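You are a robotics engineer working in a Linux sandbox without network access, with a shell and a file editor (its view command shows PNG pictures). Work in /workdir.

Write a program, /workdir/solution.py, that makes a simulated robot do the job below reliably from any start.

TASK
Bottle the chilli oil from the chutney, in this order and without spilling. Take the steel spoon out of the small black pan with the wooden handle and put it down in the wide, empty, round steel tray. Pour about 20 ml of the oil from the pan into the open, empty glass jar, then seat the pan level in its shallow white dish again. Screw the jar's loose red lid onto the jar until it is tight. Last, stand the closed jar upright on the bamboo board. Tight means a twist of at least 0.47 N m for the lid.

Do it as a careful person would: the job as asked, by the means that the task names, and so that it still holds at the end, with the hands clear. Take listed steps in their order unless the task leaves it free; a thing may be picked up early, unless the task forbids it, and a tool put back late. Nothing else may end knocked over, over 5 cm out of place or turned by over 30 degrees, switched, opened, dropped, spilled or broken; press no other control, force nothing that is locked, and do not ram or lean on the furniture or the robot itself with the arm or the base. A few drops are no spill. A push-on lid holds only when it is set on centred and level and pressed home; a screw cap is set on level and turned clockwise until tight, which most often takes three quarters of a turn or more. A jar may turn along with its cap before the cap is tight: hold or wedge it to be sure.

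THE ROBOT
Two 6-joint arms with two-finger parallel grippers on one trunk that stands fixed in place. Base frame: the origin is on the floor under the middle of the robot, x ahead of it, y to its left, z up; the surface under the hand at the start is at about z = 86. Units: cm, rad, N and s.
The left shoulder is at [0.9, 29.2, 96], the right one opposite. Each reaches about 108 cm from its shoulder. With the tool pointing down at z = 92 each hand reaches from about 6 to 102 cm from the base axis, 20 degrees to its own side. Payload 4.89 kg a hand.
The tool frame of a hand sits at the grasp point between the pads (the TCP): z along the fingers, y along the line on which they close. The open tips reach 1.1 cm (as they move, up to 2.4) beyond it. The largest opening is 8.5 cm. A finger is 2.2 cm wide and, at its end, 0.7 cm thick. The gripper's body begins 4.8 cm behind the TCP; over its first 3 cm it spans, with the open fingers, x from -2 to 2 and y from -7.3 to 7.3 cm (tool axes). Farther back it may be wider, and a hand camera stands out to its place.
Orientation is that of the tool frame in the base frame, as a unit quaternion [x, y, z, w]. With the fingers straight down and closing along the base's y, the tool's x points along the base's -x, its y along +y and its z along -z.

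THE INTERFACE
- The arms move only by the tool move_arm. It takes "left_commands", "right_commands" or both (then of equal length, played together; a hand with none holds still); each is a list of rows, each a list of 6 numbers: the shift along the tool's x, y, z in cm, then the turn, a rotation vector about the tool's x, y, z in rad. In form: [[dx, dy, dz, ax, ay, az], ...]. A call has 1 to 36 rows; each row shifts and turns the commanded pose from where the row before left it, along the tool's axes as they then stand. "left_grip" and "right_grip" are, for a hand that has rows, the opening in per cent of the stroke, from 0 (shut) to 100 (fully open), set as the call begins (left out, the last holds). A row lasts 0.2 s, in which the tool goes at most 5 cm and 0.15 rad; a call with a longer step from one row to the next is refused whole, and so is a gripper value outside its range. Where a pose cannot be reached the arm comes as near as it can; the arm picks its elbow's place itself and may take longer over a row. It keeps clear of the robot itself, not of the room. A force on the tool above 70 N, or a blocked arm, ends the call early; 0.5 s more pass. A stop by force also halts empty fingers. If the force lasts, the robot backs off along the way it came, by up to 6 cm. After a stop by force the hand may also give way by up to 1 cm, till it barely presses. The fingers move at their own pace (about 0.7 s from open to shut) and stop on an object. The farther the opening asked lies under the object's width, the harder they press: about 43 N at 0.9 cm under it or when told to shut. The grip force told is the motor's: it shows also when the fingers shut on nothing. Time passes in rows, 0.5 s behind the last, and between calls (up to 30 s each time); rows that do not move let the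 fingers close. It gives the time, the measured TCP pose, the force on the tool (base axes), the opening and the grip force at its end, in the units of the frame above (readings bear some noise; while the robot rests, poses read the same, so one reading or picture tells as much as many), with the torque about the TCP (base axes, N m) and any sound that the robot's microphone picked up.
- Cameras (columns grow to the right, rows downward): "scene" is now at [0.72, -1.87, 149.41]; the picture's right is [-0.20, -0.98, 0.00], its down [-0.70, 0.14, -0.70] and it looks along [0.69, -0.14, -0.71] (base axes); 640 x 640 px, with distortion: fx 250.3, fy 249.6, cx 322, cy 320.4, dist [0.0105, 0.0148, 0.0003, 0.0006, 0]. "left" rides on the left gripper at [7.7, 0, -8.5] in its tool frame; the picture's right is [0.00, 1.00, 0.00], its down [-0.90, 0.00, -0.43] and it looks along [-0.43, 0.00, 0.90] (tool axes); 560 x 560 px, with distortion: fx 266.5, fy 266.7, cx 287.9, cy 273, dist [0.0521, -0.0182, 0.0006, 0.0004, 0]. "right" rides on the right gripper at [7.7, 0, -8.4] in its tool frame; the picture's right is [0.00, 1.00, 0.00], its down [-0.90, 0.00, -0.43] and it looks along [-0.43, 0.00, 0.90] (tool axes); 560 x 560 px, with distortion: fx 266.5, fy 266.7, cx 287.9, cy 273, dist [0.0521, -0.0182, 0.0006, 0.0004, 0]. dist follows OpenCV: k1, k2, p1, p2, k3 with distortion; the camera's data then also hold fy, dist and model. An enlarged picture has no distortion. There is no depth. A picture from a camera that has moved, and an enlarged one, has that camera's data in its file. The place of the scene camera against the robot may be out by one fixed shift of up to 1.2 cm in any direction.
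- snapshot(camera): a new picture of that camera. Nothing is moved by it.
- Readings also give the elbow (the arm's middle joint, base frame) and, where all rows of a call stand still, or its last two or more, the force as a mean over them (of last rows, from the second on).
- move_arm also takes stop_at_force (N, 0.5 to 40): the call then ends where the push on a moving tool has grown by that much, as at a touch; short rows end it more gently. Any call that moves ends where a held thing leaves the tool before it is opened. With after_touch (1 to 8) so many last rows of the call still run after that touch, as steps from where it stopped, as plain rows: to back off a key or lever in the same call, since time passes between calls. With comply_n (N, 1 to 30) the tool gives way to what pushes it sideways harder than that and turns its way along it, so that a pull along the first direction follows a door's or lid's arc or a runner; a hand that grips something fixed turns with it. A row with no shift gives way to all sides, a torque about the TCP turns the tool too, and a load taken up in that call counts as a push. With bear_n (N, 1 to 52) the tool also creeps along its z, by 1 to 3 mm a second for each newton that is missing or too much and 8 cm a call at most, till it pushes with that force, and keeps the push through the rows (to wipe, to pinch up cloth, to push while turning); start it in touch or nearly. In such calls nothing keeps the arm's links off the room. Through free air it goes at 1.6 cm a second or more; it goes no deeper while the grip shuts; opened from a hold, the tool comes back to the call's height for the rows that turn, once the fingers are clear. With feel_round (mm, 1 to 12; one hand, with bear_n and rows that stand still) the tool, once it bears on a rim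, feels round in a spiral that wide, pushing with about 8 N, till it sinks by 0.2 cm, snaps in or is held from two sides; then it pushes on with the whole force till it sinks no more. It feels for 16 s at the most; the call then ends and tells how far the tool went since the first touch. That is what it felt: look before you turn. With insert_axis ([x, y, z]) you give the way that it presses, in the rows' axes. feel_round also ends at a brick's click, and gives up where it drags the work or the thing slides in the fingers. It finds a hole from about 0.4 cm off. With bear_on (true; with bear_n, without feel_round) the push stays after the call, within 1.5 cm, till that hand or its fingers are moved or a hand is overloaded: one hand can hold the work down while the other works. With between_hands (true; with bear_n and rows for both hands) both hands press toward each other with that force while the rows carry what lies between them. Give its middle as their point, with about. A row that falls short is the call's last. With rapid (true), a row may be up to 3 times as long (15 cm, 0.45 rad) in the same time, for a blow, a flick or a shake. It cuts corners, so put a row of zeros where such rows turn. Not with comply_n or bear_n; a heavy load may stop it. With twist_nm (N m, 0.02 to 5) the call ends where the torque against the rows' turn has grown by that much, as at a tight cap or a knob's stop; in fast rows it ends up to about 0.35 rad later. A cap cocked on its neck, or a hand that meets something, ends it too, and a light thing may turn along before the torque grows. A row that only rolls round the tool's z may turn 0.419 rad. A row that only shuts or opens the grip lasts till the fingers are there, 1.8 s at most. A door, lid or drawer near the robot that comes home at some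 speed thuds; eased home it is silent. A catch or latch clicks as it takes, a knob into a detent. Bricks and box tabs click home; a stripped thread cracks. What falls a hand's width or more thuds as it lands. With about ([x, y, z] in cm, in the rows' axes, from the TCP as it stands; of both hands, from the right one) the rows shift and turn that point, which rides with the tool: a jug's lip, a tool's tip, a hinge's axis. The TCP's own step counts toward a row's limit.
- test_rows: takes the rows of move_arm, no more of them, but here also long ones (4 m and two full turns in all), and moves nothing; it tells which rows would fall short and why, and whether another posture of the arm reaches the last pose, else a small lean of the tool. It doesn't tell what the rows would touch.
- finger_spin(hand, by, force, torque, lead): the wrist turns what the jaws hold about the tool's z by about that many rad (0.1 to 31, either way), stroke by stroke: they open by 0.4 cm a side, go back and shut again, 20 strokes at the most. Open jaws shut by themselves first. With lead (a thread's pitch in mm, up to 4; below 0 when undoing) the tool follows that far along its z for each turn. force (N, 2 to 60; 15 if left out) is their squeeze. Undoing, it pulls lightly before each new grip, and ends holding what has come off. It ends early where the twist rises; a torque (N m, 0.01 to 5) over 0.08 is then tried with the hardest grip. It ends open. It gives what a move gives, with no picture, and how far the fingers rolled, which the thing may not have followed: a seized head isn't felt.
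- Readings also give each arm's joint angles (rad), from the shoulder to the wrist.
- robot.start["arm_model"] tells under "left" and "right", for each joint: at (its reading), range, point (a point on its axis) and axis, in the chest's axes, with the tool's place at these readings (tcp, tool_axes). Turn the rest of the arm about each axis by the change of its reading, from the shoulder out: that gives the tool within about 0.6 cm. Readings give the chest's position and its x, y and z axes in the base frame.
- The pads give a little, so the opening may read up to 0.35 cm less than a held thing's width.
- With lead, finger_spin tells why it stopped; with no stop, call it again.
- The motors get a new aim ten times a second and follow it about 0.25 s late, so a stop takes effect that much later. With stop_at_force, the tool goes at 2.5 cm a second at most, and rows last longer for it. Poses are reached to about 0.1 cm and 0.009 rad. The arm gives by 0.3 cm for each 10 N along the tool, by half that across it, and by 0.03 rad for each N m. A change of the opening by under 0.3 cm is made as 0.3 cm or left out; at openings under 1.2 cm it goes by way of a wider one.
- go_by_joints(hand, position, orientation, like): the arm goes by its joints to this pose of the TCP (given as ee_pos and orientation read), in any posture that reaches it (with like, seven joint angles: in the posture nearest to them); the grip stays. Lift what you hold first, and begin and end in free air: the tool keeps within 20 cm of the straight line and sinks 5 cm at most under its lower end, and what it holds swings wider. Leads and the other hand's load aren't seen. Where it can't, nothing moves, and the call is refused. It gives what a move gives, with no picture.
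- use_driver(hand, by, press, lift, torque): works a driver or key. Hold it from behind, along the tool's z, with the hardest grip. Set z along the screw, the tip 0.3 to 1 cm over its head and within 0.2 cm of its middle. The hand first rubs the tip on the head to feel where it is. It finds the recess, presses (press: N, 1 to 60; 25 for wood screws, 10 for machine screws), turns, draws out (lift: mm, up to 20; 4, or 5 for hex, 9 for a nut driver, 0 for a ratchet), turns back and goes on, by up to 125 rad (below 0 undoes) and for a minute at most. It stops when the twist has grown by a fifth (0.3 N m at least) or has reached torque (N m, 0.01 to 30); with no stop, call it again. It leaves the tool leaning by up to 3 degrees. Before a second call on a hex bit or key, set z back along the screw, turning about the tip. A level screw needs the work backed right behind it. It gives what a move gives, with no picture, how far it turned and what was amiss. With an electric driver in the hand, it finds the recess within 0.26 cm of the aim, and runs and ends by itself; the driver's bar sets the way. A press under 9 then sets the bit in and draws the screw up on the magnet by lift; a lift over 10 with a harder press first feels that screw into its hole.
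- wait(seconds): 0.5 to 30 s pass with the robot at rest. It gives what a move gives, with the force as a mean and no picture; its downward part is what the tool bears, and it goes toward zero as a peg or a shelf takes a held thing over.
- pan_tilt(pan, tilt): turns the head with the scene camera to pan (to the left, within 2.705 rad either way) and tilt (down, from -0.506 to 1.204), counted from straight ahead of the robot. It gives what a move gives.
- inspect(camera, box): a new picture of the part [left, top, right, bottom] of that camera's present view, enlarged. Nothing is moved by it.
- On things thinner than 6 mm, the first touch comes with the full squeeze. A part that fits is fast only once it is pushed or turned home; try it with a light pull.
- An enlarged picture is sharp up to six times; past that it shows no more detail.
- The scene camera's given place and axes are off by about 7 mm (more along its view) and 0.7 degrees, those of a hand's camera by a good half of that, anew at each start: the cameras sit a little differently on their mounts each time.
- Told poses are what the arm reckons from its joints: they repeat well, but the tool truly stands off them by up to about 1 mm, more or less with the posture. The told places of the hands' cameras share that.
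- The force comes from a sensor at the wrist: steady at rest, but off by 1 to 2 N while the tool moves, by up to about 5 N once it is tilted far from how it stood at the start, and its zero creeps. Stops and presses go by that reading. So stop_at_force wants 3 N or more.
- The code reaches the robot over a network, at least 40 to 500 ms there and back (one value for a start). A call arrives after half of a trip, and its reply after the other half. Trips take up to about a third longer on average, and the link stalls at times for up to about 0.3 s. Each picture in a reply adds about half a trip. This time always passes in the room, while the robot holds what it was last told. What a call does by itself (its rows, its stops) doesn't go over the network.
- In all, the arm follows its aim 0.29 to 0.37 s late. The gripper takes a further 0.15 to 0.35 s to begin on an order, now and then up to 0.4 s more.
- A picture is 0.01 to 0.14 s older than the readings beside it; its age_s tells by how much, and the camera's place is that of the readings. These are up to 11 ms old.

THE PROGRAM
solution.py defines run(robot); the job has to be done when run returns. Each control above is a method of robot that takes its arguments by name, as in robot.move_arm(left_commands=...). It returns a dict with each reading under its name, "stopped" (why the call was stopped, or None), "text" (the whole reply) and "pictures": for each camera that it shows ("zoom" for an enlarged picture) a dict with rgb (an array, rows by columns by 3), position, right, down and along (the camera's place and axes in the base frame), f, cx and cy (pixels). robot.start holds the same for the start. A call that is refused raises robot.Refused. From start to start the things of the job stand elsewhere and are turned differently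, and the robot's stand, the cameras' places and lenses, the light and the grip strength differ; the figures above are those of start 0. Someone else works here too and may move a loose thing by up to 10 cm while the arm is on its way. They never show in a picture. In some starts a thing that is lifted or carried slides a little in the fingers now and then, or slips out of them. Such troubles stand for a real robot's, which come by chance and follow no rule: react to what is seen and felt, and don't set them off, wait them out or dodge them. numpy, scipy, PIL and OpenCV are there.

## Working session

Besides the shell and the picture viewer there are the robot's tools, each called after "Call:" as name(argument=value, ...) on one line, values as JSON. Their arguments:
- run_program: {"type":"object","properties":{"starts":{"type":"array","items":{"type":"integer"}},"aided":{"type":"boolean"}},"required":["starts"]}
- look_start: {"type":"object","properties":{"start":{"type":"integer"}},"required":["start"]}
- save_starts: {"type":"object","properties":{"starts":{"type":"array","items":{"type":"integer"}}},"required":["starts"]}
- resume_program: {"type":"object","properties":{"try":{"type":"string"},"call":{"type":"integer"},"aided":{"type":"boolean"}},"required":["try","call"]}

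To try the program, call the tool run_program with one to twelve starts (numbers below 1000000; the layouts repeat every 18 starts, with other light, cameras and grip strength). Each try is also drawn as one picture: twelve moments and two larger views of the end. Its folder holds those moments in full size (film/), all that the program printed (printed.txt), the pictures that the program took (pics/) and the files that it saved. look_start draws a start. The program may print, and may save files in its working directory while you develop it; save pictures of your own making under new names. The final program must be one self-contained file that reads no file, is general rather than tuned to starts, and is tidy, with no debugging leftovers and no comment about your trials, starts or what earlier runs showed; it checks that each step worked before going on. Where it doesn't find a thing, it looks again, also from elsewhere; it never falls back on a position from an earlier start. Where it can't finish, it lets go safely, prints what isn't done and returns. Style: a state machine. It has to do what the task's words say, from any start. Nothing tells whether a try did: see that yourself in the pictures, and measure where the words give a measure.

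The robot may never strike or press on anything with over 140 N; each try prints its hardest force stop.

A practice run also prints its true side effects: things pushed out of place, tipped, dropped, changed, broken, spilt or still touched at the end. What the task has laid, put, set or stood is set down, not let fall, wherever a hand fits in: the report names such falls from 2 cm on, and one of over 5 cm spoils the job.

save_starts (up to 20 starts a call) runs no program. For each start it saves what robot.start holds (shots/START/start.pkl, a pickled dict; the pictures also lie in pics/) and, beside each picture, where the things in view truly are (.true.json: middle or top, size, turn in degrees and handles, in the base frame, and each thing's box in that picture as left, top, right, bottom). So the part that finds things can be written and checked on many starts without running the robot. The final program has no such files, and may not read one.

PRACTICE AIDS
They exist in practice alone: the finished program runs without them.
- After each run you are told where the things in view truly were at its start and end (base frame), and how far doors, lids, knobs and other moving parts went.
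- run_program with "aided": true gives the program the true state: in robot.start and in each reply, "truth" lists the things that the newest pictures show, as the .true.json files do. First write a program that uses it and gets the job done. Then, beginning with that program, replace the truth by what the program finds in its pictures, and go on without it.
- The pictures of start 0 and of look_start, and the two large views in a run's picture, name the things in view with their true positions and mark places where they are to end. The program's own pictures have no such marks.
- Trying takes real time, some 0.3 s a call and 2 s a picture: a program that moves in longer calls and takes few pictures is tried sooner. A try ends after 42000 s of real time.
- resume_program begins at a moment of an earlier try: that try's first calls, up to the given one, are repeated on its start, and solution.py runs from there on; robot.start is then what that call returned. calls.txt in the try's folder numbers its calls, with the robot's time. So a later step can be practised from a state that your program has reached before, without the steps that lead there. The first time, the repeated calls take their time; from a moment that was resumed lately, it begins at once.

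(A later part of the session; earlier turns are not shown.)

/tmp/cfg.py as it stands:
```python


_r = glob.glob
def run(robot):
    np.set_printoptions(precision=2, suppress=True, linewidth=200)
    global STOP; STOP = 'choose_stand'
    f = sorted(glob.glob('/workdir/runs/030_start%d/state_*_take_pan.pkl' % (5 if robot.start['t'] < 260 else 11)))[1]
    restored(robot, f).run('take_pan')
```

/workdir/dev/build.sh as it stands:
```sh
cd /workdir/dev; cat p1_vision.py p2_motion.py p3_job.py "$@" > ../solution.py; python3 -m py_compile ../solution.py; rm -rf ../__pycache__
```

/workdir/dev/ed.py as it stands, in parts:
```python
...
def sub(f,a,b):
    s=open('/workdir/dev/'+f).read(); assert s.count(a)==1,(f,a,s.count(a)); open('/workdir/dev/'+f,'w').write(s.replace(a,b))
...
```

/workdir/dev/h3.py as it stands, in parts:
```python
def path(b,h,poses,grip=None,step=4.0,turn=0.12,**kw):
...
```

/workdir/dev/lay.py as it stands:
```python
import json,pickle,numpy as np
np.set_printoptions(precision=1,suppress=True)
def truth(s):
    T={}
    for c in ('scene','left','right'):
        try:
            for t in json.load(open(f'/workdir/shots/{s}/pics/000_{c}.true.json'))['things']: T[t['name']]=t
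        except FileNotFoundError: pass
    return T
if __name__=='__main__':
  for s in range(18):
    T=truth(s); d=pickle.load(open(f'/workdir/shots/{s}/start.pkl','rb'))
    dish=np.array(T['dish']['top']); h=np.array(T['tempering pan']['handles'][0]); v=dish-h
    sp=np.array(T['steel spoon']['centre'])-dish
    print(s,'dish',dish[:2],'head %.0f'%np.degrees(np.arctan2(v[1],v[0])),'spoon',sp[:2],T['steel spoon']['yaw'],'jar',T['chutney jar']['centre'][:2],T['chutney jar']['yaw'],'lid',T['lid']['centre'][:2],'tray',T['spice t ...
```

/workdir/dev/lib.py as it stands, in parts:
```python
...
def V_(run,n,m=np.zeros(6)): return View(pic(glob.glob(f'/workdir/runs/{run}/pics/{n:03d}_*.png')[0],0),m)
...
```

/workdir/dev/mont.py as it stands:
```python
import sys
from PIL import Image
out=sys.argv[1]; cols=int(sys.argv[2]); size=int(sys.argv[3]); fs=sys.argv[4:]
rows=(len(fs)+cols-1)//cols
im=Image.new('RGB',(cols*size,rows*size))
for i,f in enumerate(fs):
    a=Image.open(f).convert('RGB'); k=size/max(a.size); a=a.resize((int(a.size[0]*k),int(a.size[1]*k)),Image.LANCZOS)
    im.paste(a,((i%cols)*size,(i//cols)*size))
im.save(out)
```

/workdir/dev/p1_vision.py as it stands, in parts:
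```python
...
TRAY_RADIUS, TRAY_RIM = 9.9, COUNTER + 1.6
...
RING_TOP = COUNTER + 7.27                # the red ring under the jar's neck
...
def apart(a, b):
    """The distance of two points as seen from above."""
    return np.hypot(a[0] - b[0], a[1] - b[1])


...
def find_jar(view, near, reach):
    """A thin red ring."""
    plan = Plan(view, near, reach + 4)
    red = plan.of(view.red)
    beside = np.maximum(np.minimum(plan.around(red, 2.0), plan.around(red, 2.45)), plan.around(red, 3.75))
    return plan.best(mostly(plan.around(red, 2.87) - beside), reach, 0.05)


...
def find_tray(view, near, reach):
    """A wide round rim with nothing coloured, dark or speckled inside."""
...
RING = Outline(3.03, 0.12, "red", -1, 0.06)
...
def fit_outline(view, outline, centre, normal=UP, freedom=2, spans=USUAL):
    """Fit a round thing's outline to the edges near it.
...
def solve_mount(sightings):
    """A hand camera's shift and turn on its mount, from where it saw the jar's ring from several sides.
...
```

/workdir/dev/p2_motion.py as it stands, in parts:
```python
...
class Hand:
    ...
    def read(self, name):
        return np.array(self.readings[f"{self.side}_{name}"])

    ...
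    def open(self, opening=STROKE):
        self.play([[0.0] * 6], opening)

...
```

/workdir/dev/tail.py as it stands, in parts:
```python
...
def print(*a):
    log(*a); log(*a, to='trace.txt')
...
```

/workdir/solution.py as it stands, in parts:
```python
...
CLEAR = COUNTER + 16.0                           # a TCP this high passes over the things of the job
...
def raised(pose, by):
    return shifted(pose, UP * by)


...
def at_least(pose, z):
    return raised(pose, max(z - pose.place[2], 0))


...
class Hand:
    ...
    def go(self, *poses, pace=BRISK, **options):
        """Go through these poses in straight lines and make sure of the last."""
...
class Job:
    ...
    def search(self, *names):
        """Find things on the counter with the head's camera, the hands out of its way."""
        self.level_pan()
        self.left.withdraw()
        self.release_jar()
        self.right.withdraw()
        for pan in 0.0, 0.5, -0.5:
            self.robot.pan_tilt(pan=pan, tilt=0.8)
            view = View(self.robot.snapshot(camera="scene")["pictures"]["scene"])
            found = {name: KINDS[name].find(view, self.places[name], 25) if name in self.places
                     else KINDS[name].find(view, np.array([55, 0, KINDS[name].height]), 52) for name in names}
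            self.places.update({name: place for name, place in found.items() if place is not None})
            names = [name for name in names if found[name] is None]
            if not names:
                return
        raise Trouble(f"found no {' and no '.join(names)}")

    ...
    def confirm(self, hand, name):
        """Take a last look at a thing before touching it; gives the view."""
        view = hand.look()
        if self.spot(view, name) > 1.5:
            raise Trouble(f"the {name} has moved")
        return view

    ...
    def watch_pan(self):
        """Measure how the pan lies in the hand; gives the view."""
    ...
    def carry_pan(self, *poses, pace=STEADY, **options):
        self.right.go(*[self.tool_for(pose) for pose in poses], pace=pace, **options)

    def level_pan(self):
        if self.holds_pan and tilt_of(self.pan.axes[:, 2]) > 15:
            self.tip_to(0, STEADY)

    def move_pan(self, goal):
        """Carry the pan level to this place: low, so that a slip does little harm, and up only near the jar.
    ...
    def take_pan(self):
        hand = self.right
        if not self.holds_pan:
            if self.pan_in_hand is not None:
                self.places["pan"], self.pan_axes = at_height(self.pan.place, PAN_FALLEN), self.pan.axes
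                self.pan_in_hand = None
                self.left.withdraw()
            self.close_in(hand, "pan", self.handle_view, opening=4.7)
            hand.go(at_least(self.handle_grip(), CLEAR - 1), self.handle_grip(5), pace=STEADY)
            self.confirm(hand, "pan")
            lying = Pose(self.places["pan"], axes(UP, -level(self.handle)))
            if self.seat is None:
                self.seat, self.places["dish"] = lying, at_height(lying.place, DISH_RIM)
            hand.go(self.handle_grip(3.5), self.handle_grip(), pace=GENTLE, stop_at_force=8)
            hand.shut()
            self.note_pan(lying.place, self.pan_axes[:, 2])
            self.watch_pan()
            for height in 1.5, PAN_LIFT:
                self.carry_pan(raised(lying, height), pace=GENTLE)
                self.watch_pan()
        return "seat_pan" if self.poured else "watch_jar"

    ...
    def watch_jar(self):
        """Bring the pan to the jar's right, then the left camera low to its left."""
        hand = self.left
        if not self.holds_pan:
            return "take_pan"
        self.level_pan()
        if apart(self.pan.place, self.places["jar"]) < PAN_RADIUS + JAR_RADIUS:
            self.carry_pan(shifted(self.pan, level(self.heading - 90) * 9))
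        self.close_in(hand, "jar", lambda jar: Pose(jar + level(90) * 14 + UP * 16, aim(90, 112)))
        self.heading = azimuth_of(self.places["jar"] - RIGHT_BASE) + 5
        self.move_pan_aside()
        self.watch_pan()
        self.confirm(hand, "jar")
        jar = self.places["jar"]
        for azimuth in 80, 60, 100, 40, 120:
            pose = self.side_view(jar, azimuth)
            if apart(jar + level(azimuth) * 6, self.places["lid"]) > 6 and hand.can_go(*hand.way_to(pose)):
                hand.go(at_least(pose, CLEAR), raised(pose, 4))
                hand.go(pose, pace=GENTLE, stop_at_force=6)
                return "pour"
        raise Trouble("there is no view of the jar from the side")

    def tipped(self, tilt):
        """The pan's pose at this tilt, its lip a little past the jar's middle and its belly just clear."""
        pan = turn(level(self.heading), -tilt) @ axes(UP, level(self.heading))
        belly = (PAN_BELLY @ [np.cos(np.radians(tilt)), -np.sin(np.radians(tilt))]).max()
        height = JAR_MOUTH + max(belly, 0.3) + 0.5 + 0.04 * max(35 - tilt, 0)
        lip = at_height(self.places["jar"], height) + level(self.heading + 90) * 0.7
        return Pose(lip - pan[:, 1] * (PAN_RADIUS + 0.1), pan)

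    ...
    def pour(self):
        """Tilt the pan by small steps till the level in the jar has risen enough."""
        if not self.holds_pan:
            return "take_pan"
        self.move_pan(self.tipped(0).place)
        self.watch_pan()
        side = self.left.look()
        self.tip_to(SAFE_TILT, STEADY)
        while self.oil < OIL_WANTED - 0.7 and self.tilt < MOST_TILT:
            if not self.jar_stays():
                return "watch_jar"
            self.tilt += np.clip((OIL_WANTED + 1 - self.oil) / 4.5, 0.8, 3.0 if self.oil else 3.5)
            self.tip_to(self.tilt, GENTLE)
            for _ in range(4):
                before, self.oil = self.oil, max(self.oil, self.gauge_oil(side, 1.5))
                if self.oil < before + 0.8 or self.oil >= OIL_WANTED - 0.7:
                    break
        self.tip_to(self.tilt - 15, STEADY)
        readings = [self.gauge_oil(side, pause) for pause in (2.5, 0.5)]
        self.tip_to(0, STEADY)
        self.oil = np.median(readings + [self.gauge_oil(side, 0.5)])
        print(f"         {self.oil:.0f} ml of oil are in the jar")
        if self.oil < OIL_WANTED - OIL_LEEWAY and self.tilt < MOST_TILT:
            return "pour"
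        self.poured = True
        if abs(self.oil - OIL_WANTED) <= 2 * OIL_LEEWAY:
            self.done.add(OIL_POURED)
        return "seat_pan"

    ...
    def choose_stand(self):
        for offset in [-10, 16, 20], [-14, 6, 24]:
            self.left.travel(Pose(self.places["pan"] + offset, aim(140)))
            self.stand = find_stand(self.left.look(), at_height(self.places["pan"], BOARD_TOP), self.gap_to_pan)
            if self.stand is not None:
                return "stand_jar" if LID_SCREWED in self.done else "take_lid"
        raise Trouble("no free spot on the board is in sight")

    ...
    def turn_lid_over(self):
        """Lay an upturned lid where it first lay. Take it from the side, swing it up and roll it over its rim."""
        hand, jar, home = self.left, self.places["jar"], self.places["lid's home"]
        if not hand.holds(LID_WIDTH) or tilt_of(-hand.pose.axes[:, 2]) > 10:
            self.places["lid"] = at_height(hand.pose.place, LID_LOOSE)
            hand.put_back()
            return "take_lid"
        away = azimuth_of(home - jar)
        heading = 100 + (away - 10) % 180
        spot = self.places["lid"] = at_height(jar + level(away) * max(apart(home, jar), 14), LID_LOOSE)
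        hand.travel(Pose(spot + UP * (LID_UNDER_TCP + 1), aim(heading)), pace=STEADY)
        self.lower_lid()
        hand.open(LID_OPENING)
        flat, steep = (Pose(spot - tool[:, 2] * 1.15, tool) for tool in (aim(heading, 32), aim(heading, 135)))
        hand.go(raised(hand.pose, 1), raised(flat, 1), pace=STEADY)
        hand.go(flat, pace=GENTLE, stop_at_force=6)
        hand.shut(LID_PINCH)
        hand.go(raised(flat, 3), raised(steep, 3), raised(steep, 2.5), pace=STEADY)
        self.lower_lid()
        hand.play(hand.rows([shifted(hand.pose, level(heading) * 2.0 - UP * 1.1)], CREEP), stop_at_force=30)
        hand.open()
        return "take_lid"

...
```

View /tmp/m1.png

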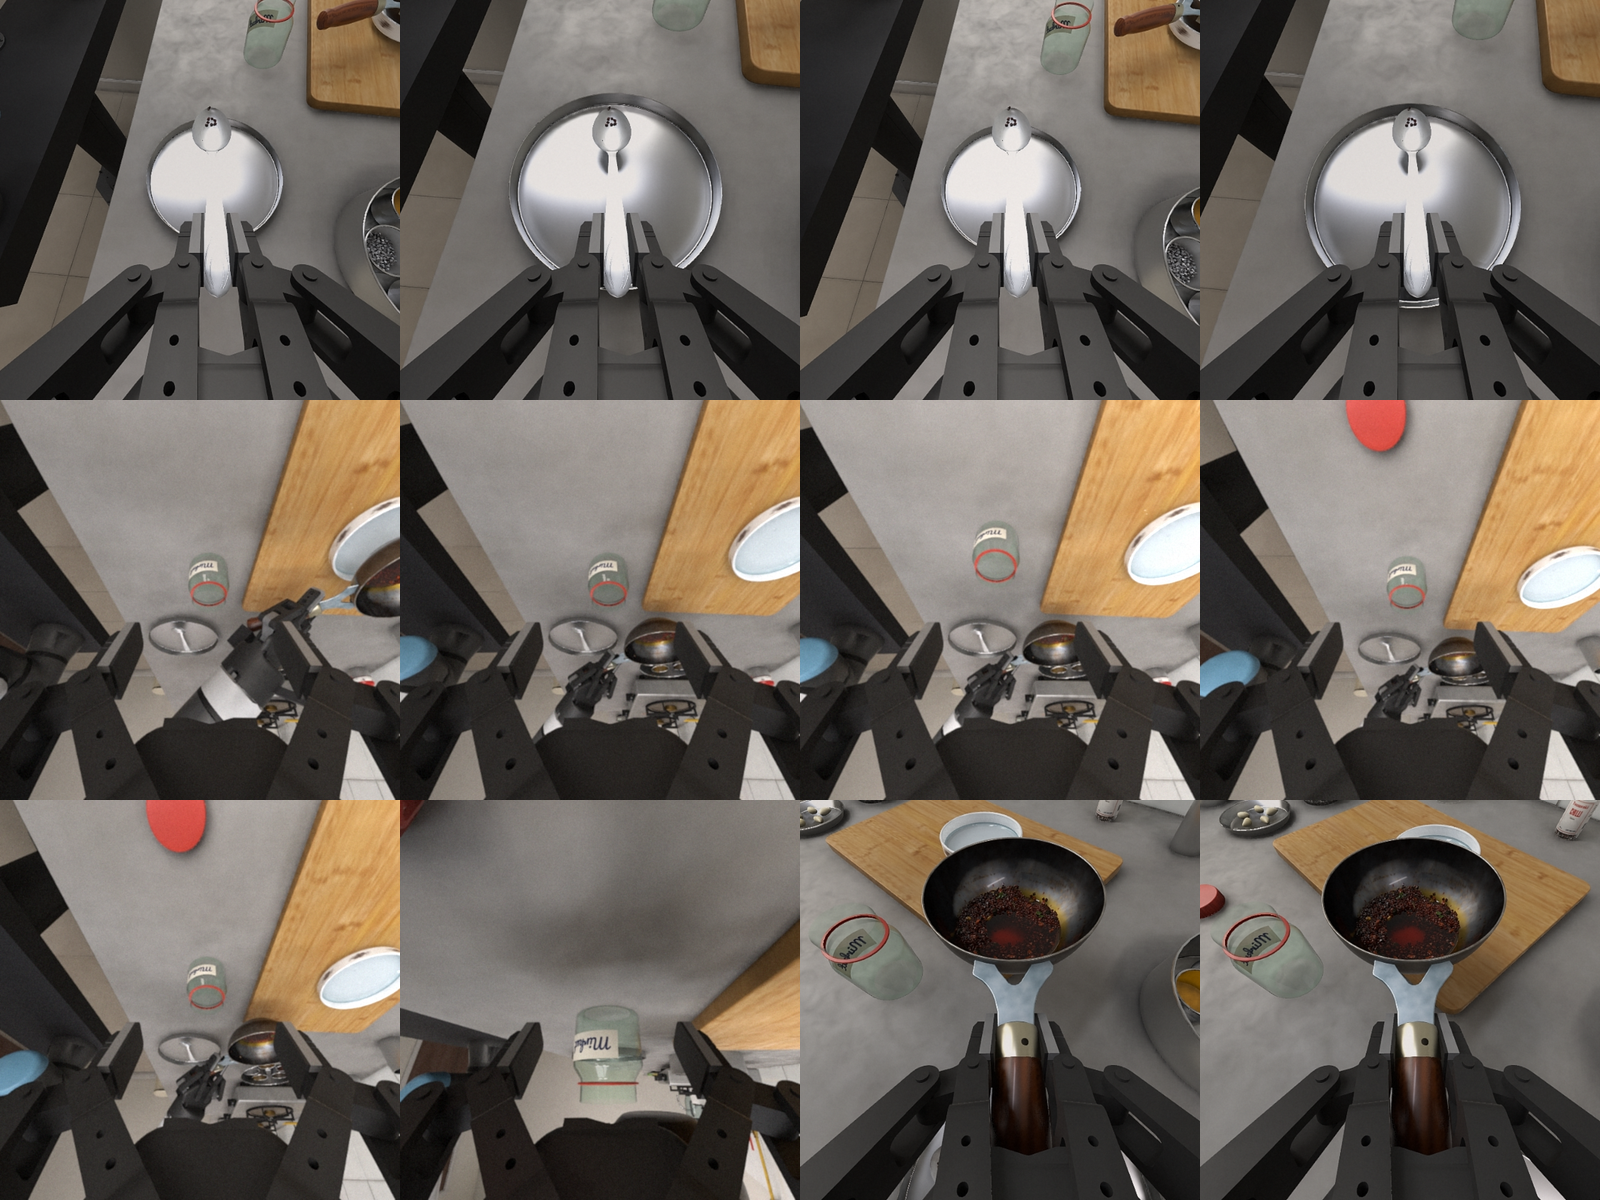

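```bash
cd /workdir/dev; cat lib.py; ls ../runs/033_start18/film
```

```text
import json, glob, time, sys, pickle
sys.path.insert(0,"/workdir/dev")
exec(open('/workdir/dev/p1_vision.py').read()+open('/workdir/dev/p2_motion.py').read()+open('/workdir/dev/p3_job.py').read())
from PIL import Image
np.set_printoptions(precision=2,suppress=True,linewidth=200)
def pic(run,n):
    f=glob.glob(f'/workdir/runs/{run:03d}_*/pics/{n:03d}_*.png')[0] if isinstance(run,int) else run
    d=json.load(open(f[:-4]+'.json')); d['rgb']=np.array(Image.open(f).convert('RGB')); return d
def mnt(*a): return np.r_[a[:3],np.radians(a[3:])]
def draw(view,pts,col=(0,255,0),k=1,im=None):
    im=cv2.resize(view.picture['rgb'],None,fx=k,fy=k,interpolation=cv2.INTER_CUBIC) if im is None else im
    for u in view.project(np.reshape(pts,(-1,3))): cv2.circle(im,tuple(((u+.5)*k-.5).round().astype(int).tolist()),1,col,-1)
    return im
def circle(c,r,step=6): return c+r*level(np.arange(0,360,step))
def save(ims,f='/tmp/m.png'): Image.fromarray(np.hstack(ims)).save(f)
def V_(run,n,m=np.zeros(6)): return View(pic(glob.glob(f'/workdir/runs/{run}/pics/{n:03d}_*.png')[0],0),m)
def rich(v):
    if isinstance(v, tuple) and v and isinstance(v[0], str) and v[0] == 'NT': return globals()[v[1]](*([rich(x) for x in v[2]] + [45.0] * 3)[:len(globals()[v[1]]._fields)])
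    if isinstance(v, dict): return {k: rich(x) for k, x in v.items()}
    return v
def st(run,name,i=0): return rich(pickle.load(open(sorted(glob.glob(f'/workdir/runs/{run}/state_*_{name}.pkl'))[i],'rb')))
from lay import truth
00_0s.png
01_21s.png
02_41s.png
03_71s.png
04_96s.png
05_124s.png
06_145s.png
07_182s.png
08_220s.png
09_275s.png
10_326s.png
11_387s.png
```

```bash
cd /workdir/dev; cat > /tmp/a.py <<'E'
exec(open('/workdir/dev/lib.py').read())
r='033_start18'
for n in 115,117,118,126,129,132,133:
    v=V_(r,n)
    p=find_jar(v,np.array([56.8,-3,RING_TOP]),16)
    f=fit_outline(v,RING,p)
    print(n,f.centre,round(f.share,2),v.picture['position'])
for n in 74,76,81,83,88:
    v=V_(r,n)
    print(n,find_tray(v,np.array([49.8,-32.7,TRAY_RIM]),14))
E
python3 /tmp/a.py; sed -n 94,118p ../runs/033_start18/calls.txt; cat ../runs/033_start18/pics/126_left.json; grep -n "def find_tray" -A32 p1_vision.py
```

```text
115 [56.9 -5.9 93.3] 1.0 [56.52, 16.95, 114.21]
117 [57.  -6.  93.3] 0.45 [55.63, -26.92, 108.17]
118 [56.9 -5.9 93.3] 1.0 [56.53, 16.93, 114.18]
126 [55.3  0.6 93.3] 1.0 [56.69, 17.71, 114.28]
129 [55.2  0.8 93.3] 1.0 [55.07, 24.32, 114.21]
132 [55.2  0.8 93.3] 0.48 [56.02, -20.37, 108.26]
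133 [55.2  0.8 93.3] 1.0 [55.08, 24.41, 114.21]
74 [ 50.8 -33.5  87.6]
76 [ 50.5 -33.5  87.6]
81 [ 50.5 -32.7  87.6]
83 [ 51.  -32.7  87.6]
88 [ 49.8 -32.   87.6]
94 126.8 s wait
95 126.8 s test_rows
96 130.2 s move_arm
97 130.2 s snapshot
98 134.4 s move_arm
99 134.5 s snapshot
100 134.7 s snapshot
101 134.8 s test_rows
102 136.6 s move_arm
103 137.6 s move_arm
104 139.2 s wait
105 139.4 s test_rows
106 141.2 s move_arm
107 141.3 s snapshot
108 141.5 s test_rows
109 143.0 s move_arm
110 143.1 s snapshot
111 145.2 s move_arm
112 145.3 s snapshot
113 145.5 s snapshot
114 145.7 s test_rows
115 147.3 s move_arm
116 149.7 s move_arm
117 151.2 s wait
118 153.5 s move_arm
{"position": [56.69, 17.71, 114.28], "right": [1.0, 0.0008, -0.0003], "down": [0.0007, -0.6762, 0.7367], "along": [0.0004, -0.7367, -0.6762], "f": 266.5, "cx": 287.9, "cy": 273.0, "fy": 266.7, "dist": [0.0521, -0.0182, 0.0006, 0.0004, 0], "model": "radial", "age_s": 0.064}227:def find_tray(view, near, reach):
228-    """A wide round rim with nothing coloured, dark or speckled inside."""
229-    plan = Plan(view, near, reach + 11)
230-    light, yellow, red = plan.of(view.light), plan.of(view.yellow), plan.of(view.red)
231-    rings = np.array([plan.around(light, TRAY_RADIUS + d) for d in (-0.5, -0.25, 0.0, 0.25, 0.5)])
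232-    rim = np.minimum(np.ptp(rings, axis=0), 0.4)
233-    colour = np.abs(yellow - plan.usual(yellow)) + np.abs(red - plan.usual(red))
234-    dark = np.maximum(plan.usual(light) - light - 0.3, 0)
235-    speckles = np.abs(light - cv2.blur(light, (9, 9)))
236-    return plan.best(mostly(rim) + rim.mean(0) - cv2.blur(4 * colour + dark + 2 * speckles, (45, 45)), reach, 0.1)
237-
238-
239-def find_dish(view, near, reach):
240-    """A white disc on the board."""
241-    plan = Plan(view, near, reach + 8)
242-    white = plan.of(view.white)
243-    edge = plan.around(white, DISH_RADIUS - 0.4) - plan.around(white, DISH_RADIUS + 0.4)
244-    return plan.best(mostly(edge, 0.5) + edge.mean(0), reach, 0.1)
245-
246-
247-def find_stand(view, near, gap):
248-    """A bare spot well inside the bamboo board; gap tells how far a point is from the pan."""
249-    plan = Plan(view, near, 32)
250-    bamboo = plan.seen & (plan.of(view.yellow, 0.4) > 0.12) & (plan.of(view.red, 0.4) < 0.3)
251-    inside = cv2.distanceTransform(np.pad(bamboo, 1).astype(np.uint8), cv2.DIST_L2, 5)[1:-1, 1:-1] * plan.STEP
252-    room = np.minimum(inside, gap(plan.points) - 3)
253-    from_left_arm = np.linalg.norm(plan.points - LEFT_BASE, axis=-1)
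254-    return plan.best(np.minimum(room, 7.5) - 0.1 * np.maximum(from_left_arm - 65, 0), 32, 4.0)
255-
256-
257-def find_spoke(view, centre, profile, azimuths, offsets=np.zeros(1)):
258-    """A rod that runs outward from the centre: its azimuth, its offset to the left and its contrast.
259-
```

```bash
cd /workdir/dev; cat > /tmp/a.py <<'E'
exec(open('/workdir/dev/lib.py').read())
import re,os
TR={18:(49.8,-32.7),19:(52.7,-18.6),20:(45.6,-28),21:(46.2,-32.8),22:(53,-35.3),23:(46.3,-28.5)}
JR={18:(56.8,-6.7),19:(59.5,4.8),20:(56.1,-10.1),21:(49.6,-2.9),22:(39.3,4.6),23:(40.7,18.1)}
for s in TR:
    r=f'033_start{s}'
    fs=sorted(os.path.basename(f) for f in glob.glob(f'/workdir/runs/{r}/pics/*.png'))
    zooms=[f for f in fs if 'zoom' in f][4:8]
    jar=np.r_[JR[s],RING_TOP]
    sight=[]
    for z in zooms:
        v=V_(r,int(z[:3])); p=find_jar(V_(r,int(z[:3])-1),jar,5)
        sight.append((v,fit_outline(v,RING,p,freedom=3).centre))
    m,mis=solve_mount(sight)
    rights=[f for f in fs if 'right' in f and int(f[:3])>int(zooms[-1][:3])][2:8]
    out=[]
    for f in rights:
        v=V_(r,int(f[:3]),m)
        if apart(np.array(v.picture['position']),np.r_[TR[s],0])>22: continue
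        t=find_tray(v,np.r_[TR[s],TRAY_RIM],14)
        out.append((f[:3],round(v.picture['position'][2]),None if t is None else (t[:2]-TR[s]).round(1).tolist()))
    print(s,round(mis,2),out)
E
python3 /tmp/a.py; cd ../runs; python3 ../dev/mont.py /tmp/m2.png 5 384 $(for s in 19 20 21 22 23; do ls 033_start$s/film/11_*; done) $(for s in 19 20 21 22 23; do ls 033_start$s/pics/*_left.png | tail -1; done) $(for s in 19 20 21 22 23; do ls 033_start$s/pics/*_zoom.png | tail -1; done)
```

```text
18 0.03 [('074', 114, [0.2, -1.0]), ('076', 105, [0.2, 0.2]), ('081', 114, [0.0, 0.0]), ('083', 105, [0.2, 0.0]), ('088', 110, [-0.5, 0.2])]
19 0.04 [('076', 113, [0.0, -0.2]), ('078', 105, [0.2, 0.5]), ('083', 110, [0.0, 0.0]), ('094', 114, None)]
20 0.04 [('078', 113, [0.0, -0.5]), ('080', 105, [-0.2, -0.2]), ('085', 110, [0.2, -0.2])]
21 0.04 [('078', 114, [0.5, 0.0]), ('080', 105, [0.5, 0.0]), ('085', 110, [0.0, 0.2])]
22 0.05 [('079', 113, [0.2, -0.2]), ('081', 105, [0.2, 0.2]), ('086', 110, [0.2, -0.2])]Traceback (most recent call last):
  File "/tmp/a.py", line 12, in <module>
    v=V_(r,int(z[:3])); p=find_jar(V_(r,int(z[:3])-1),jar,5)
                                   ~~^^^^^^^^^^^^^^^^
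  File "<string>", line 16, in V_
IndexError: list index out of range
```

View /tmp/m2.png

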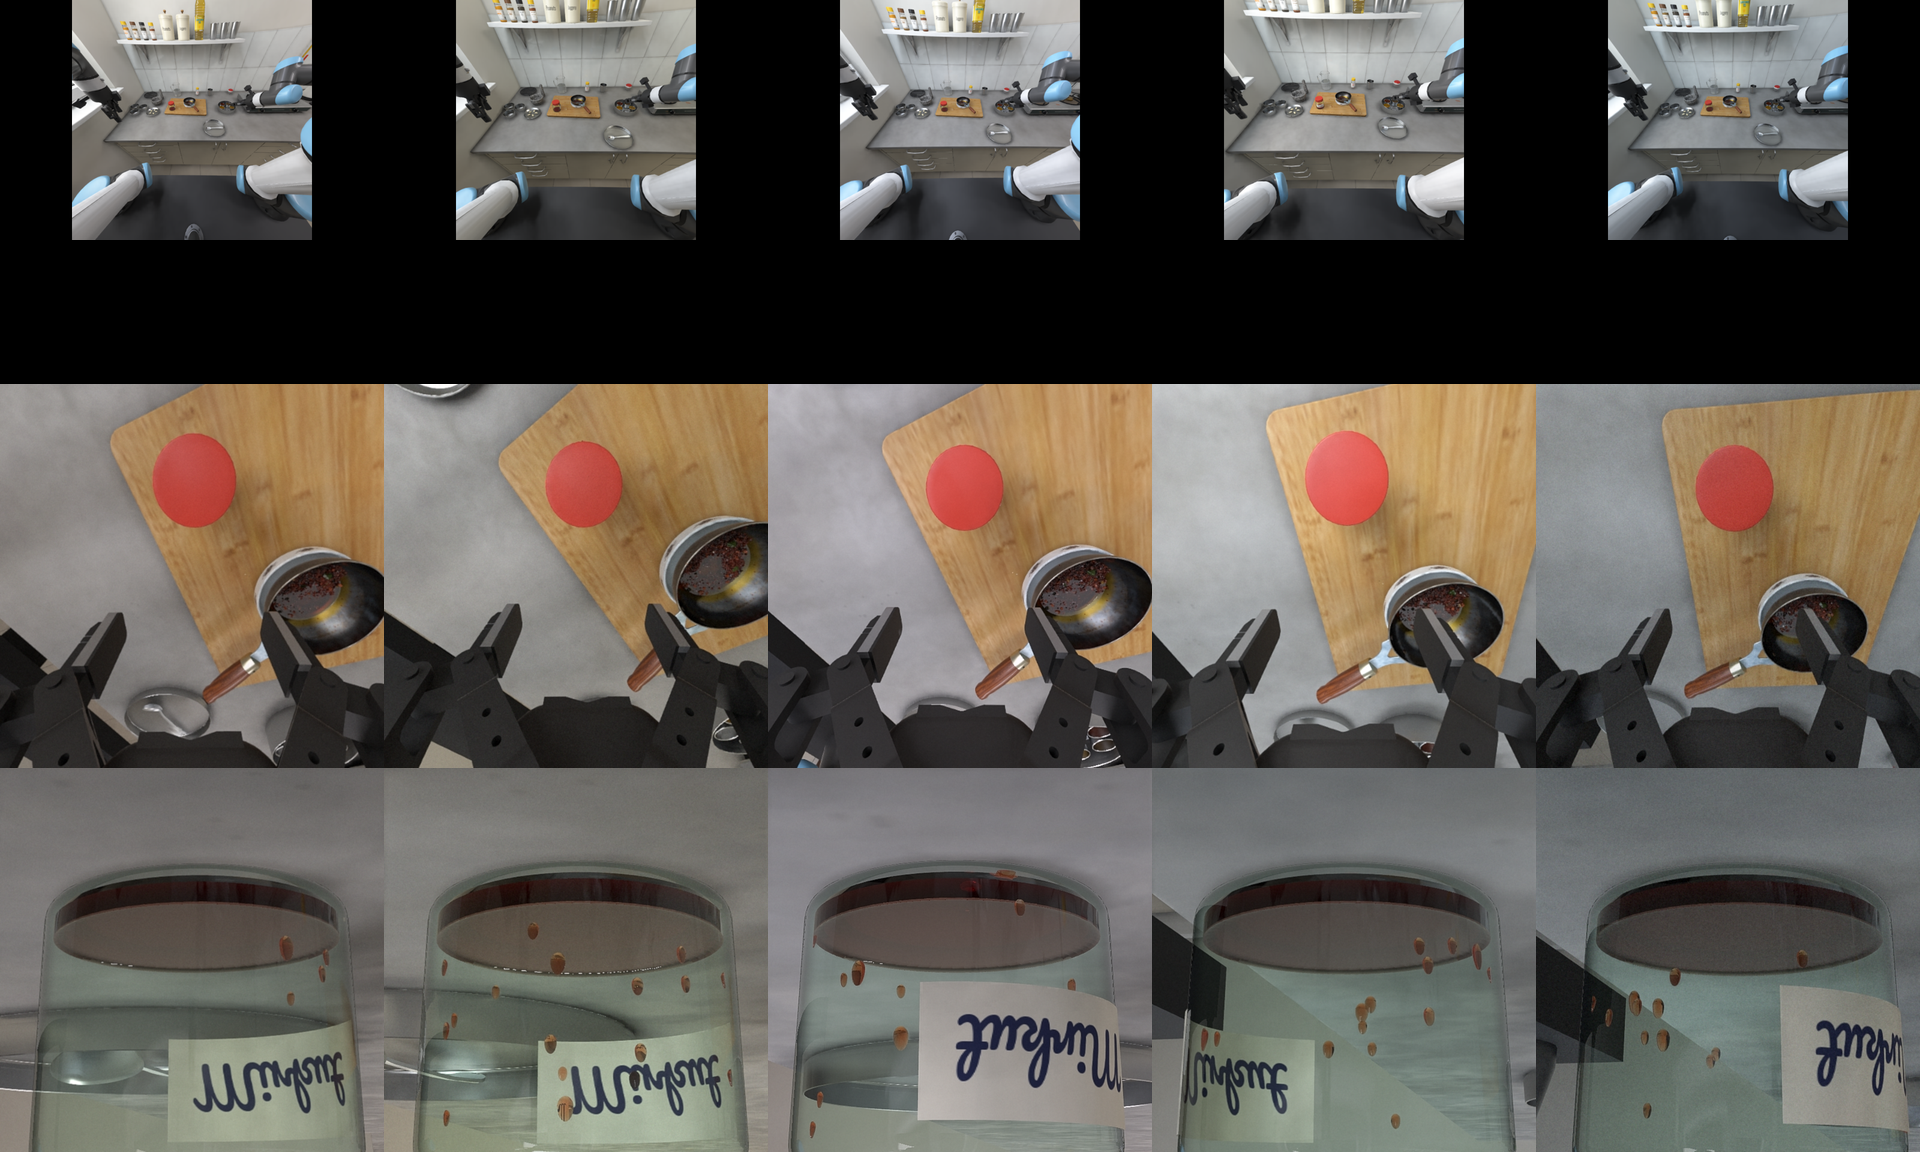

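```bash
cd /workdir/dev; cp ../solution.py /workdir/dev/solution_033.py; cat ed.py; cat > /tmp/e.py <<'E'
exec(open('/workdir/dev/ed.py').read())
sub(J,'''        self.watch_pan()
        self.confirm(hand, "jar")
        jar = self.places["jar"]
        for azimuth''','''        self.watch_pan()
        self.confirm(hand, "jar")
        jar = self.places["jar"]
        for azimuth''')
sub(J,'''                hand.go(at_least(pose, CLEAR), raised(pose, 4))
                hand.go(pose''','''                hand.go(at_least(pose, CLEAR), raised(pose, 7))
                self.confirm(hand, "jar")
                hand.go(pose''')
sub(J,'''        self.move_pan(self.tipped(0).place)
        self.watch_pan()
''','''        over_jar = self.tipped(0)
        self.carry_pan(at_least(self.pan, over_jar.place[2]), over_jar)
        self.watch_pan()
''')
sub(J,'''return "stand_jar" if LID_SCREWED in self.done else "take_lid"''','''return "take_lid"''')
E
python3 /tmp/e.py && cat cfg.sh tail.py && sh cfg.sh "STOP='seat_pan'" && diff solution_033.py ../solution.py | head -30
```

```text
import re,sys
def sub(f,a,b):
    s=open('/workdir/dev/'+f).read(); assert s.count(a)==1,(f,a,s.count(a)); open('/workdir/dev/'+f,'w').write(s.replace(a,b))
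def fn(f,name,new):
    """replace a def (method or function) by name"""
    s=open('/workdir/dev/'+f).read()
    m=re.search(r'^( *)def '+name+r'\(.*?(?=\n+\1(?:def |@|# ---)|\n\n\n|\n*\Z)',s,re.S|re.M); assert m,name
    open('/workdir/dev/'+f,'w').write(s[:m.start()]+new.strip('\n')+s[m.end():])
V,M,J='p1_vision.py','p2_motion.py','p3_job.py'
# cfg.sh "python lines" : build with tail and extra settings
cd /workdir/dev; printf '\n%s\n' "$1" > /tmp/cfg.py; sh build.sh tail.py /tmp/cfg.py


import pickle, glob
RESUME = None
DROPS = []
STOP = None
PLAN = {}
def log(*a, to='log.txt'):
    with open(to, 'a') as f: f.write(' '.join(str(round(float(x), 2)) if isinstance(x, (float, np.floating)) else str(x) for x in a) + '\n')
def print(*a):
    log(*a); log(*a, to='trace.txt')
def trace(*a): log('      ', *a, to='trace.txt')
class Counting:
    def __init__(s, robot, n=0): s._r, s.n, s.grip, s.moves, s.state = robot, n, {'left': 0, 'right': 0}, Counter(), None
    def __getattr__(s, k):
        v = getattr(s._r, k)
        if k in ('start', 'Refused'): return v
        def f(**a):
            if k == 'move_arm':
                h = 'left' if 'left_commands' in a else 'right'
                s.grip[h] = a.get(h + '_grip', s.grip[h]); s.moves[h] += 1
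                for d in DROPS:
                    if d[:2] == (s.state, h[0].upper() + str(s.moves[h])):
                        DROPS.remove(d); rows = a[h + '_commands']; i = max(1, int(len(rows) * d[2])); s.n += 3
                        r = v(**{**a, h + '_commands': rows[:i]}); print('   DROP at', np.array(r[h + '_ee_pos']))
                        v(**{h + '_commands': [[0.0] * 6] * 2, h + '_grip': min(100, (r[h + '_width'] + d[3]) / 0.085)})
                        r = dict(v(**{h + '_commands': [[0.0] * 6], h + '_grip': s.grip[h]})); r['stopped'] = 'dropped on purpose'
                        return r
            s.n += 1
            r = v(**a)
            if k == 'test_rows':
                if 'every row is in reach' not in r['text']: print('   TEST', r['text'][:200])
                return r
            if k == 'move_arm':
                h = 'left' if 'left_commands' in a else 'right'
                trace(s.n, r['t'], h[0].upper(), len(a[h + '_commands']), np.array(r[h + '_ee_pos']), 'F', np.array(r[h + '_force']), 'Tz', r[h + '_ft_torque'][2], 'w', r[h + '_width'], r[h + '_grasp_force'], (r['stopped'] or '')[:75])
            if any(w in r['text'] for w in ('short', 'heard', 'sound', 'thud', 'click', 'crack', 'left the')):
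                print('   TEXT', s.n, [l[:150] for l in r['text'].split('\n') if not l.startswith(('left_', 'right_', 'chest', 'head', 'left joints', 'right joints'))])
            return r
        return f
def traced(name, show):
    f = globals()[name]
    def g(*a, **k):
        r = f(*a, **k); trace(name, *show(a, k, r)); return r
    globals()[name] = g
NAMES = {RING: 'ring', LID: 'lid', CAP: 'cap', PAN: 'pan', DISH: 'dish'}
traced('fit_outline', lambda a, k, r: (NAMES[a[1]], k.get('freedom', a[4] if len(a) > 4 else 2), r.centre, 'd', r.centre - a[2], 'tilt', tilt_of(r.normal), 'share', r.share))
traced('find_handle', lambda a, k, r: (r is not None and azimuth_of(r) % 360,))
traced('find_spoke', lambda a, k, r: r)
traced('find_lying_spoon', lambda a, k, r: r)
traced('find_stand', lambda a, k, r: (r,))
traced('oil_in_jar', lambda a, k, r: (r,))
traced('solve_mount', lambda a, k, r: (r[0][:3], np.degrees(r[0][3:]), r[1]))
def dump(job, name):
    d = {k: v for k, v in job.__dict__.items() if k not in ('robot', 'left', 'right')}
    d['hands'] = {h.side: {k: v for k, v in h.__dict__.items() if k not in ('robot', 'readings')} for h in (job.left, job.right)}
    pickle.dump(plain(d), open(f'state_{job.robot.n:03d}_{name}.pkl', 'wb'))
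    trace('places', {k: v.round(1).tolist() for k, v in job.places.items()}, 'tilt', job.tilt)
def plain(v):
    if isinstance(v, tuple) and hasattr(v, '_fields'): return ('NT', type(v).__name__, [plain(x) for x in v])
    if isinstance(v, dict) and not isinstance(v, Counter): return {k: plain(x) for k, x in v.items()}
    return v
def rich(v):
    if isinstance(v, tuple) and v and isinstance(v[0], str) and v[0] == 'NT': return globals()[v[1]](*([rich(x) for x in v[2]] + [45.0] * 3)[:len(globals()[v[1]]._fields)])
    if isinstance(v, dict) and not isinstance(v, Counter): return {k: rich(x) for k, x in v.items()}
    return v
def restored(robot, path):
    job = Job(Counting(robot, int(path.split('state_')[1][:3])))
    job.left.call('wait', seconds=0.5)
    d = rich(pickle.load(open(path, 'rb')))
    for h in job.left, job.right: h.__dict__.update(d['hands'][h.side])
    del d['hands']; d.pop('handle', 0); job.__dict__.update(d)
    return job
_step = Job.step
def step(job, state):
    dump(job, state); job.robot.state, job.robot.moves = state, Counter()
    if state == STOP: return 'end'
    return _step(job, state)
Job.step = step
def run(robot):
    np.set_printoptions(precision=2, suppress=True, linewidth=200)
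    for s, drops in PLAN.items():
        if np.allclose(pickle.load(open(f'/workdir/shots/{s}/start.pkl', 'rb'))['left_ee_pos'], robot.start['left_ee_pos'], atol=0.15): DROPS.extend(drops)
    if RESUME: restored(robot, glob.glob('/workdir/runs/' + RESUME[0] + '*')[0]).run(RESUME[1])
    else: Job(Counting(robot)).run()
981c981,982
<                 hand.go(at_least(pose, CLEAR), raised(pose, 4))
---
>                 hand.go(at_least(pose, CLEAR), raised(pose, 7))
>                 self.confirm(hand, "jar")
1016c1017,1018
<         self.move_pan(self.tipped(0).place)
---
>         over_jar = self.tipped(0)
>         self.carry_pan(at_least(self.pan, over_jar.place[2]), over_jar)
1089c1091
<                 return "stand_jar" if LID_SCREWED in self.done else "take_lid"
---
>                 return "take_lid"
1318a1321,1407
> 
> 
> import pickle, glob
> RESUME = None
> DROPS = []
> STOP = None
> PLAN = {}
> def log(*a, to='log.txt'):
>     with open(to, 'a') as f: f.write(' '.join(str(round(float(x), 2)) if isinstance(x, (float, np.floating)) else str(x) for x in a) + '\n')
> def print(*a):
>     log(*a); log(*a, to='trace.txt')
> def trace(*a): log('      ', *a, to='trace.txt')
> class Counting:
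>     def __init__(s, robot, n=0): s._r, s.n, s.grip, s.moves, s.state = robot, n, {'left': 0, 'right': 0}, Counter(), None
>     def __getattr__(s, k):
```

```bash
cd /workdir/dev; cat > /tmp/e.py <<'E'
exec(open('/workdir/dev/ed.py').read())
sub(J,'''        over_jar = self.tipped(0)
''','''        self.level_pan()
        over_jar = self.tipped(0)
''')
E
python3 /tmp/e.py && sh cfg.sh "STOP='seat_pan'" && grep -n "over_jar" -B4 -A4 ../solution.py
```

```text
1014-        """Tilt the pan by small steps till the level in the jar has risen enough."""
1015-        if not self.holds_pan:
1016-            return "take_pan"
1017-        self.level_pan()
1018:        over_jar = self.tipped(0)
1019:        self.carry_pan(at_least(self.pan, over_jar.place[2]), over_jar)
1020-        self.watch_pan()
1021-        side = self.left.look()
1022-        self.tip_to(SAFE_TILT, STEADY)
1023-        while self.oil < OIL_WANTED - 0.7 and self.tilt < MOST_TILT:
```

Call:
run_program(starts=[18,22])

```text
start 18: the program ran to its end; ended at 205 s after 170 calls; force stops 0; side effects: pan is still touched; picture: runs/034_start18/film.png
truly, at the start (base frame, cm): steel spoon middle [82.7, -5.1, 93.0], turned -84.0 degrees; spice tin lid middle [49.8, -32.7, 86.8], turned -68.0 degrees; tempering pan middle [76.2, -1.9, 91.7], turned -90.0 degrees; chutney jar middle [56.8, -6.7, 90.4], turned -156.0 degrees; dish top [82.4, 0.3, 88.6], turned -90.0 degrees; bamboo board middle [81.3, 3.5, 86.9], turned -94.0 degrees; lid middle [52.0, 22.0, 86.7], turned -90.0 degrees
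truly, at the end (base frame, cm): steel spoon middle [49.7, -32.6, 87.1], turned -80.0 degrees; spice tin lid middle [49.8, -32.7, 86.8], turned -68.0 degrees; tempering pan middle [55.1, -14.3, 99.4], turned -78.0 degrees; chutney jar middle [56.8, -6.7, 90.4], turned -156.0 degrees; dish top [82.4, 0.3, 88.6], turned -90.0 degrees; bamboo board middle [81.3, 3.5, 86.9], turned -94.0 degrees; lid middle [52.0, 22.0, 86.7], turned -90.0 degrees; flowered dish middle [82.4, 0.3, 89.2], turned -90.0 degrees; turmeric cup middle [74.2, -36.1, 88.2], turned -90.0 degrees; rock salt cup middle [70.3, -41.5, 88.2], turned -90.0 degrees; round spice tin middle [76.0, -41.5, 88.6], turned -90.0 degrees; chilli flakes cup middle [80.6, -38.2, 88.2], turned -90.0 degrees; split gram cup middle [74.2, -46.9, 88.2], turned -90.0 degrees; small steel plate middle [71.0, 40.5, 86.8], turned -90.0 degrees; cumin seeds cup middle [80.6, -44.9, 88.2], turned -90.0 degrees; garlic clove middle [68.8, 42.9, 87.0], turned 126.0 degrees
truly, parts that move: small burner knob turns from 0 (shut) to 160 (open) degrees: 0 at the start, 0 to 0 on the way, 0 at the end; right counter cupboard door turns from 0 (shut) to 94 (open) degrees: 0 at the start, 0 to 0 on the way, 0 at the end; top left counter drawer slides from 0 (shut) to 705 (open) mm: 0 at the start, 0 to 0 on the way, 0 at the end

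start 22: the program ran to its end; ended at 247 s after 173 calls; force stops 0; side effects: pan is still touched; picture: runs/034_start22/film.png
truly, at the start (base frame, cm): steel spoon middle [82.7, -5.0, 93.0], turned -84.0 degrees; spice tin lid middle [53.0, -35.3, 86.8], turned 93.0 degrees; tempering pan middle [76.2, -1.9, 91.7], turned -90.0 degrees; chutney jar middle [39.3, 4.6, 90.4], turned -72.0 degrees; dish top [82.4, 0.4, 88.6], turned -90.0 degrees; bamboo board middle [81.3, 3.5, 86.9], turned -94.0 degrees; lid middle [52.0, 22.0, 86.7], turned -90.0 degrees
truly, at the end (base frame, cm): spice tin lid middle [53.0, -35.3, 86.8], turned 93.0 degrees; tempering pan middle [40.3, -3.3, 99.5], turned -58.0 degrees; chutney jar middle [39.3, 4.6, 90.4], turned -72.0 degrees; dish top [82.4, 0.4, 88.6], turned -90.0 degrees; bamboo board middle [81.3, 3.5, 86.9], turned -94.0 degrees; garlic clove middle [68.2, 39.2, 87.0], turned -142.0 degrees; garlic clove middle [71.4, 37.3, 87.0], turned -90.0 degrees; small steel plate middle [71.0, 40.5, 86.8], turned -90.0 degrees; garlic clove middle [68.8, 42.9, 87.0], turned 126.0 degrees; top left counter drawer middle [70.3, 38.9, 74.1], slid to 0.0 (shut 0.0, open 70.5); garlic clove middle [74.0, 39.9, 87.0], turned 2.0 degrees; garlic clove middle [72.5, 43.1, 87.0], turned 94.0 degrees; flowered dish middle [82.4, 0.4, 89.2], turned -90.0 degrees
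truly, parts that move: small burner knob turns from 0 (shut) to 160 (open) degrees: 0 at the start, 0 to 0 on the way, 0 at the end; right counter cupboard door turns from 0 (shut) to 94 (open) degrees: 0 at the start, 0 to 0 on the way, 0 at the end; top left counter drawer slides from 0 (shut) to 705 (open) mm: 0 at the start, 0 to 0 on the way, 0 at the end
```

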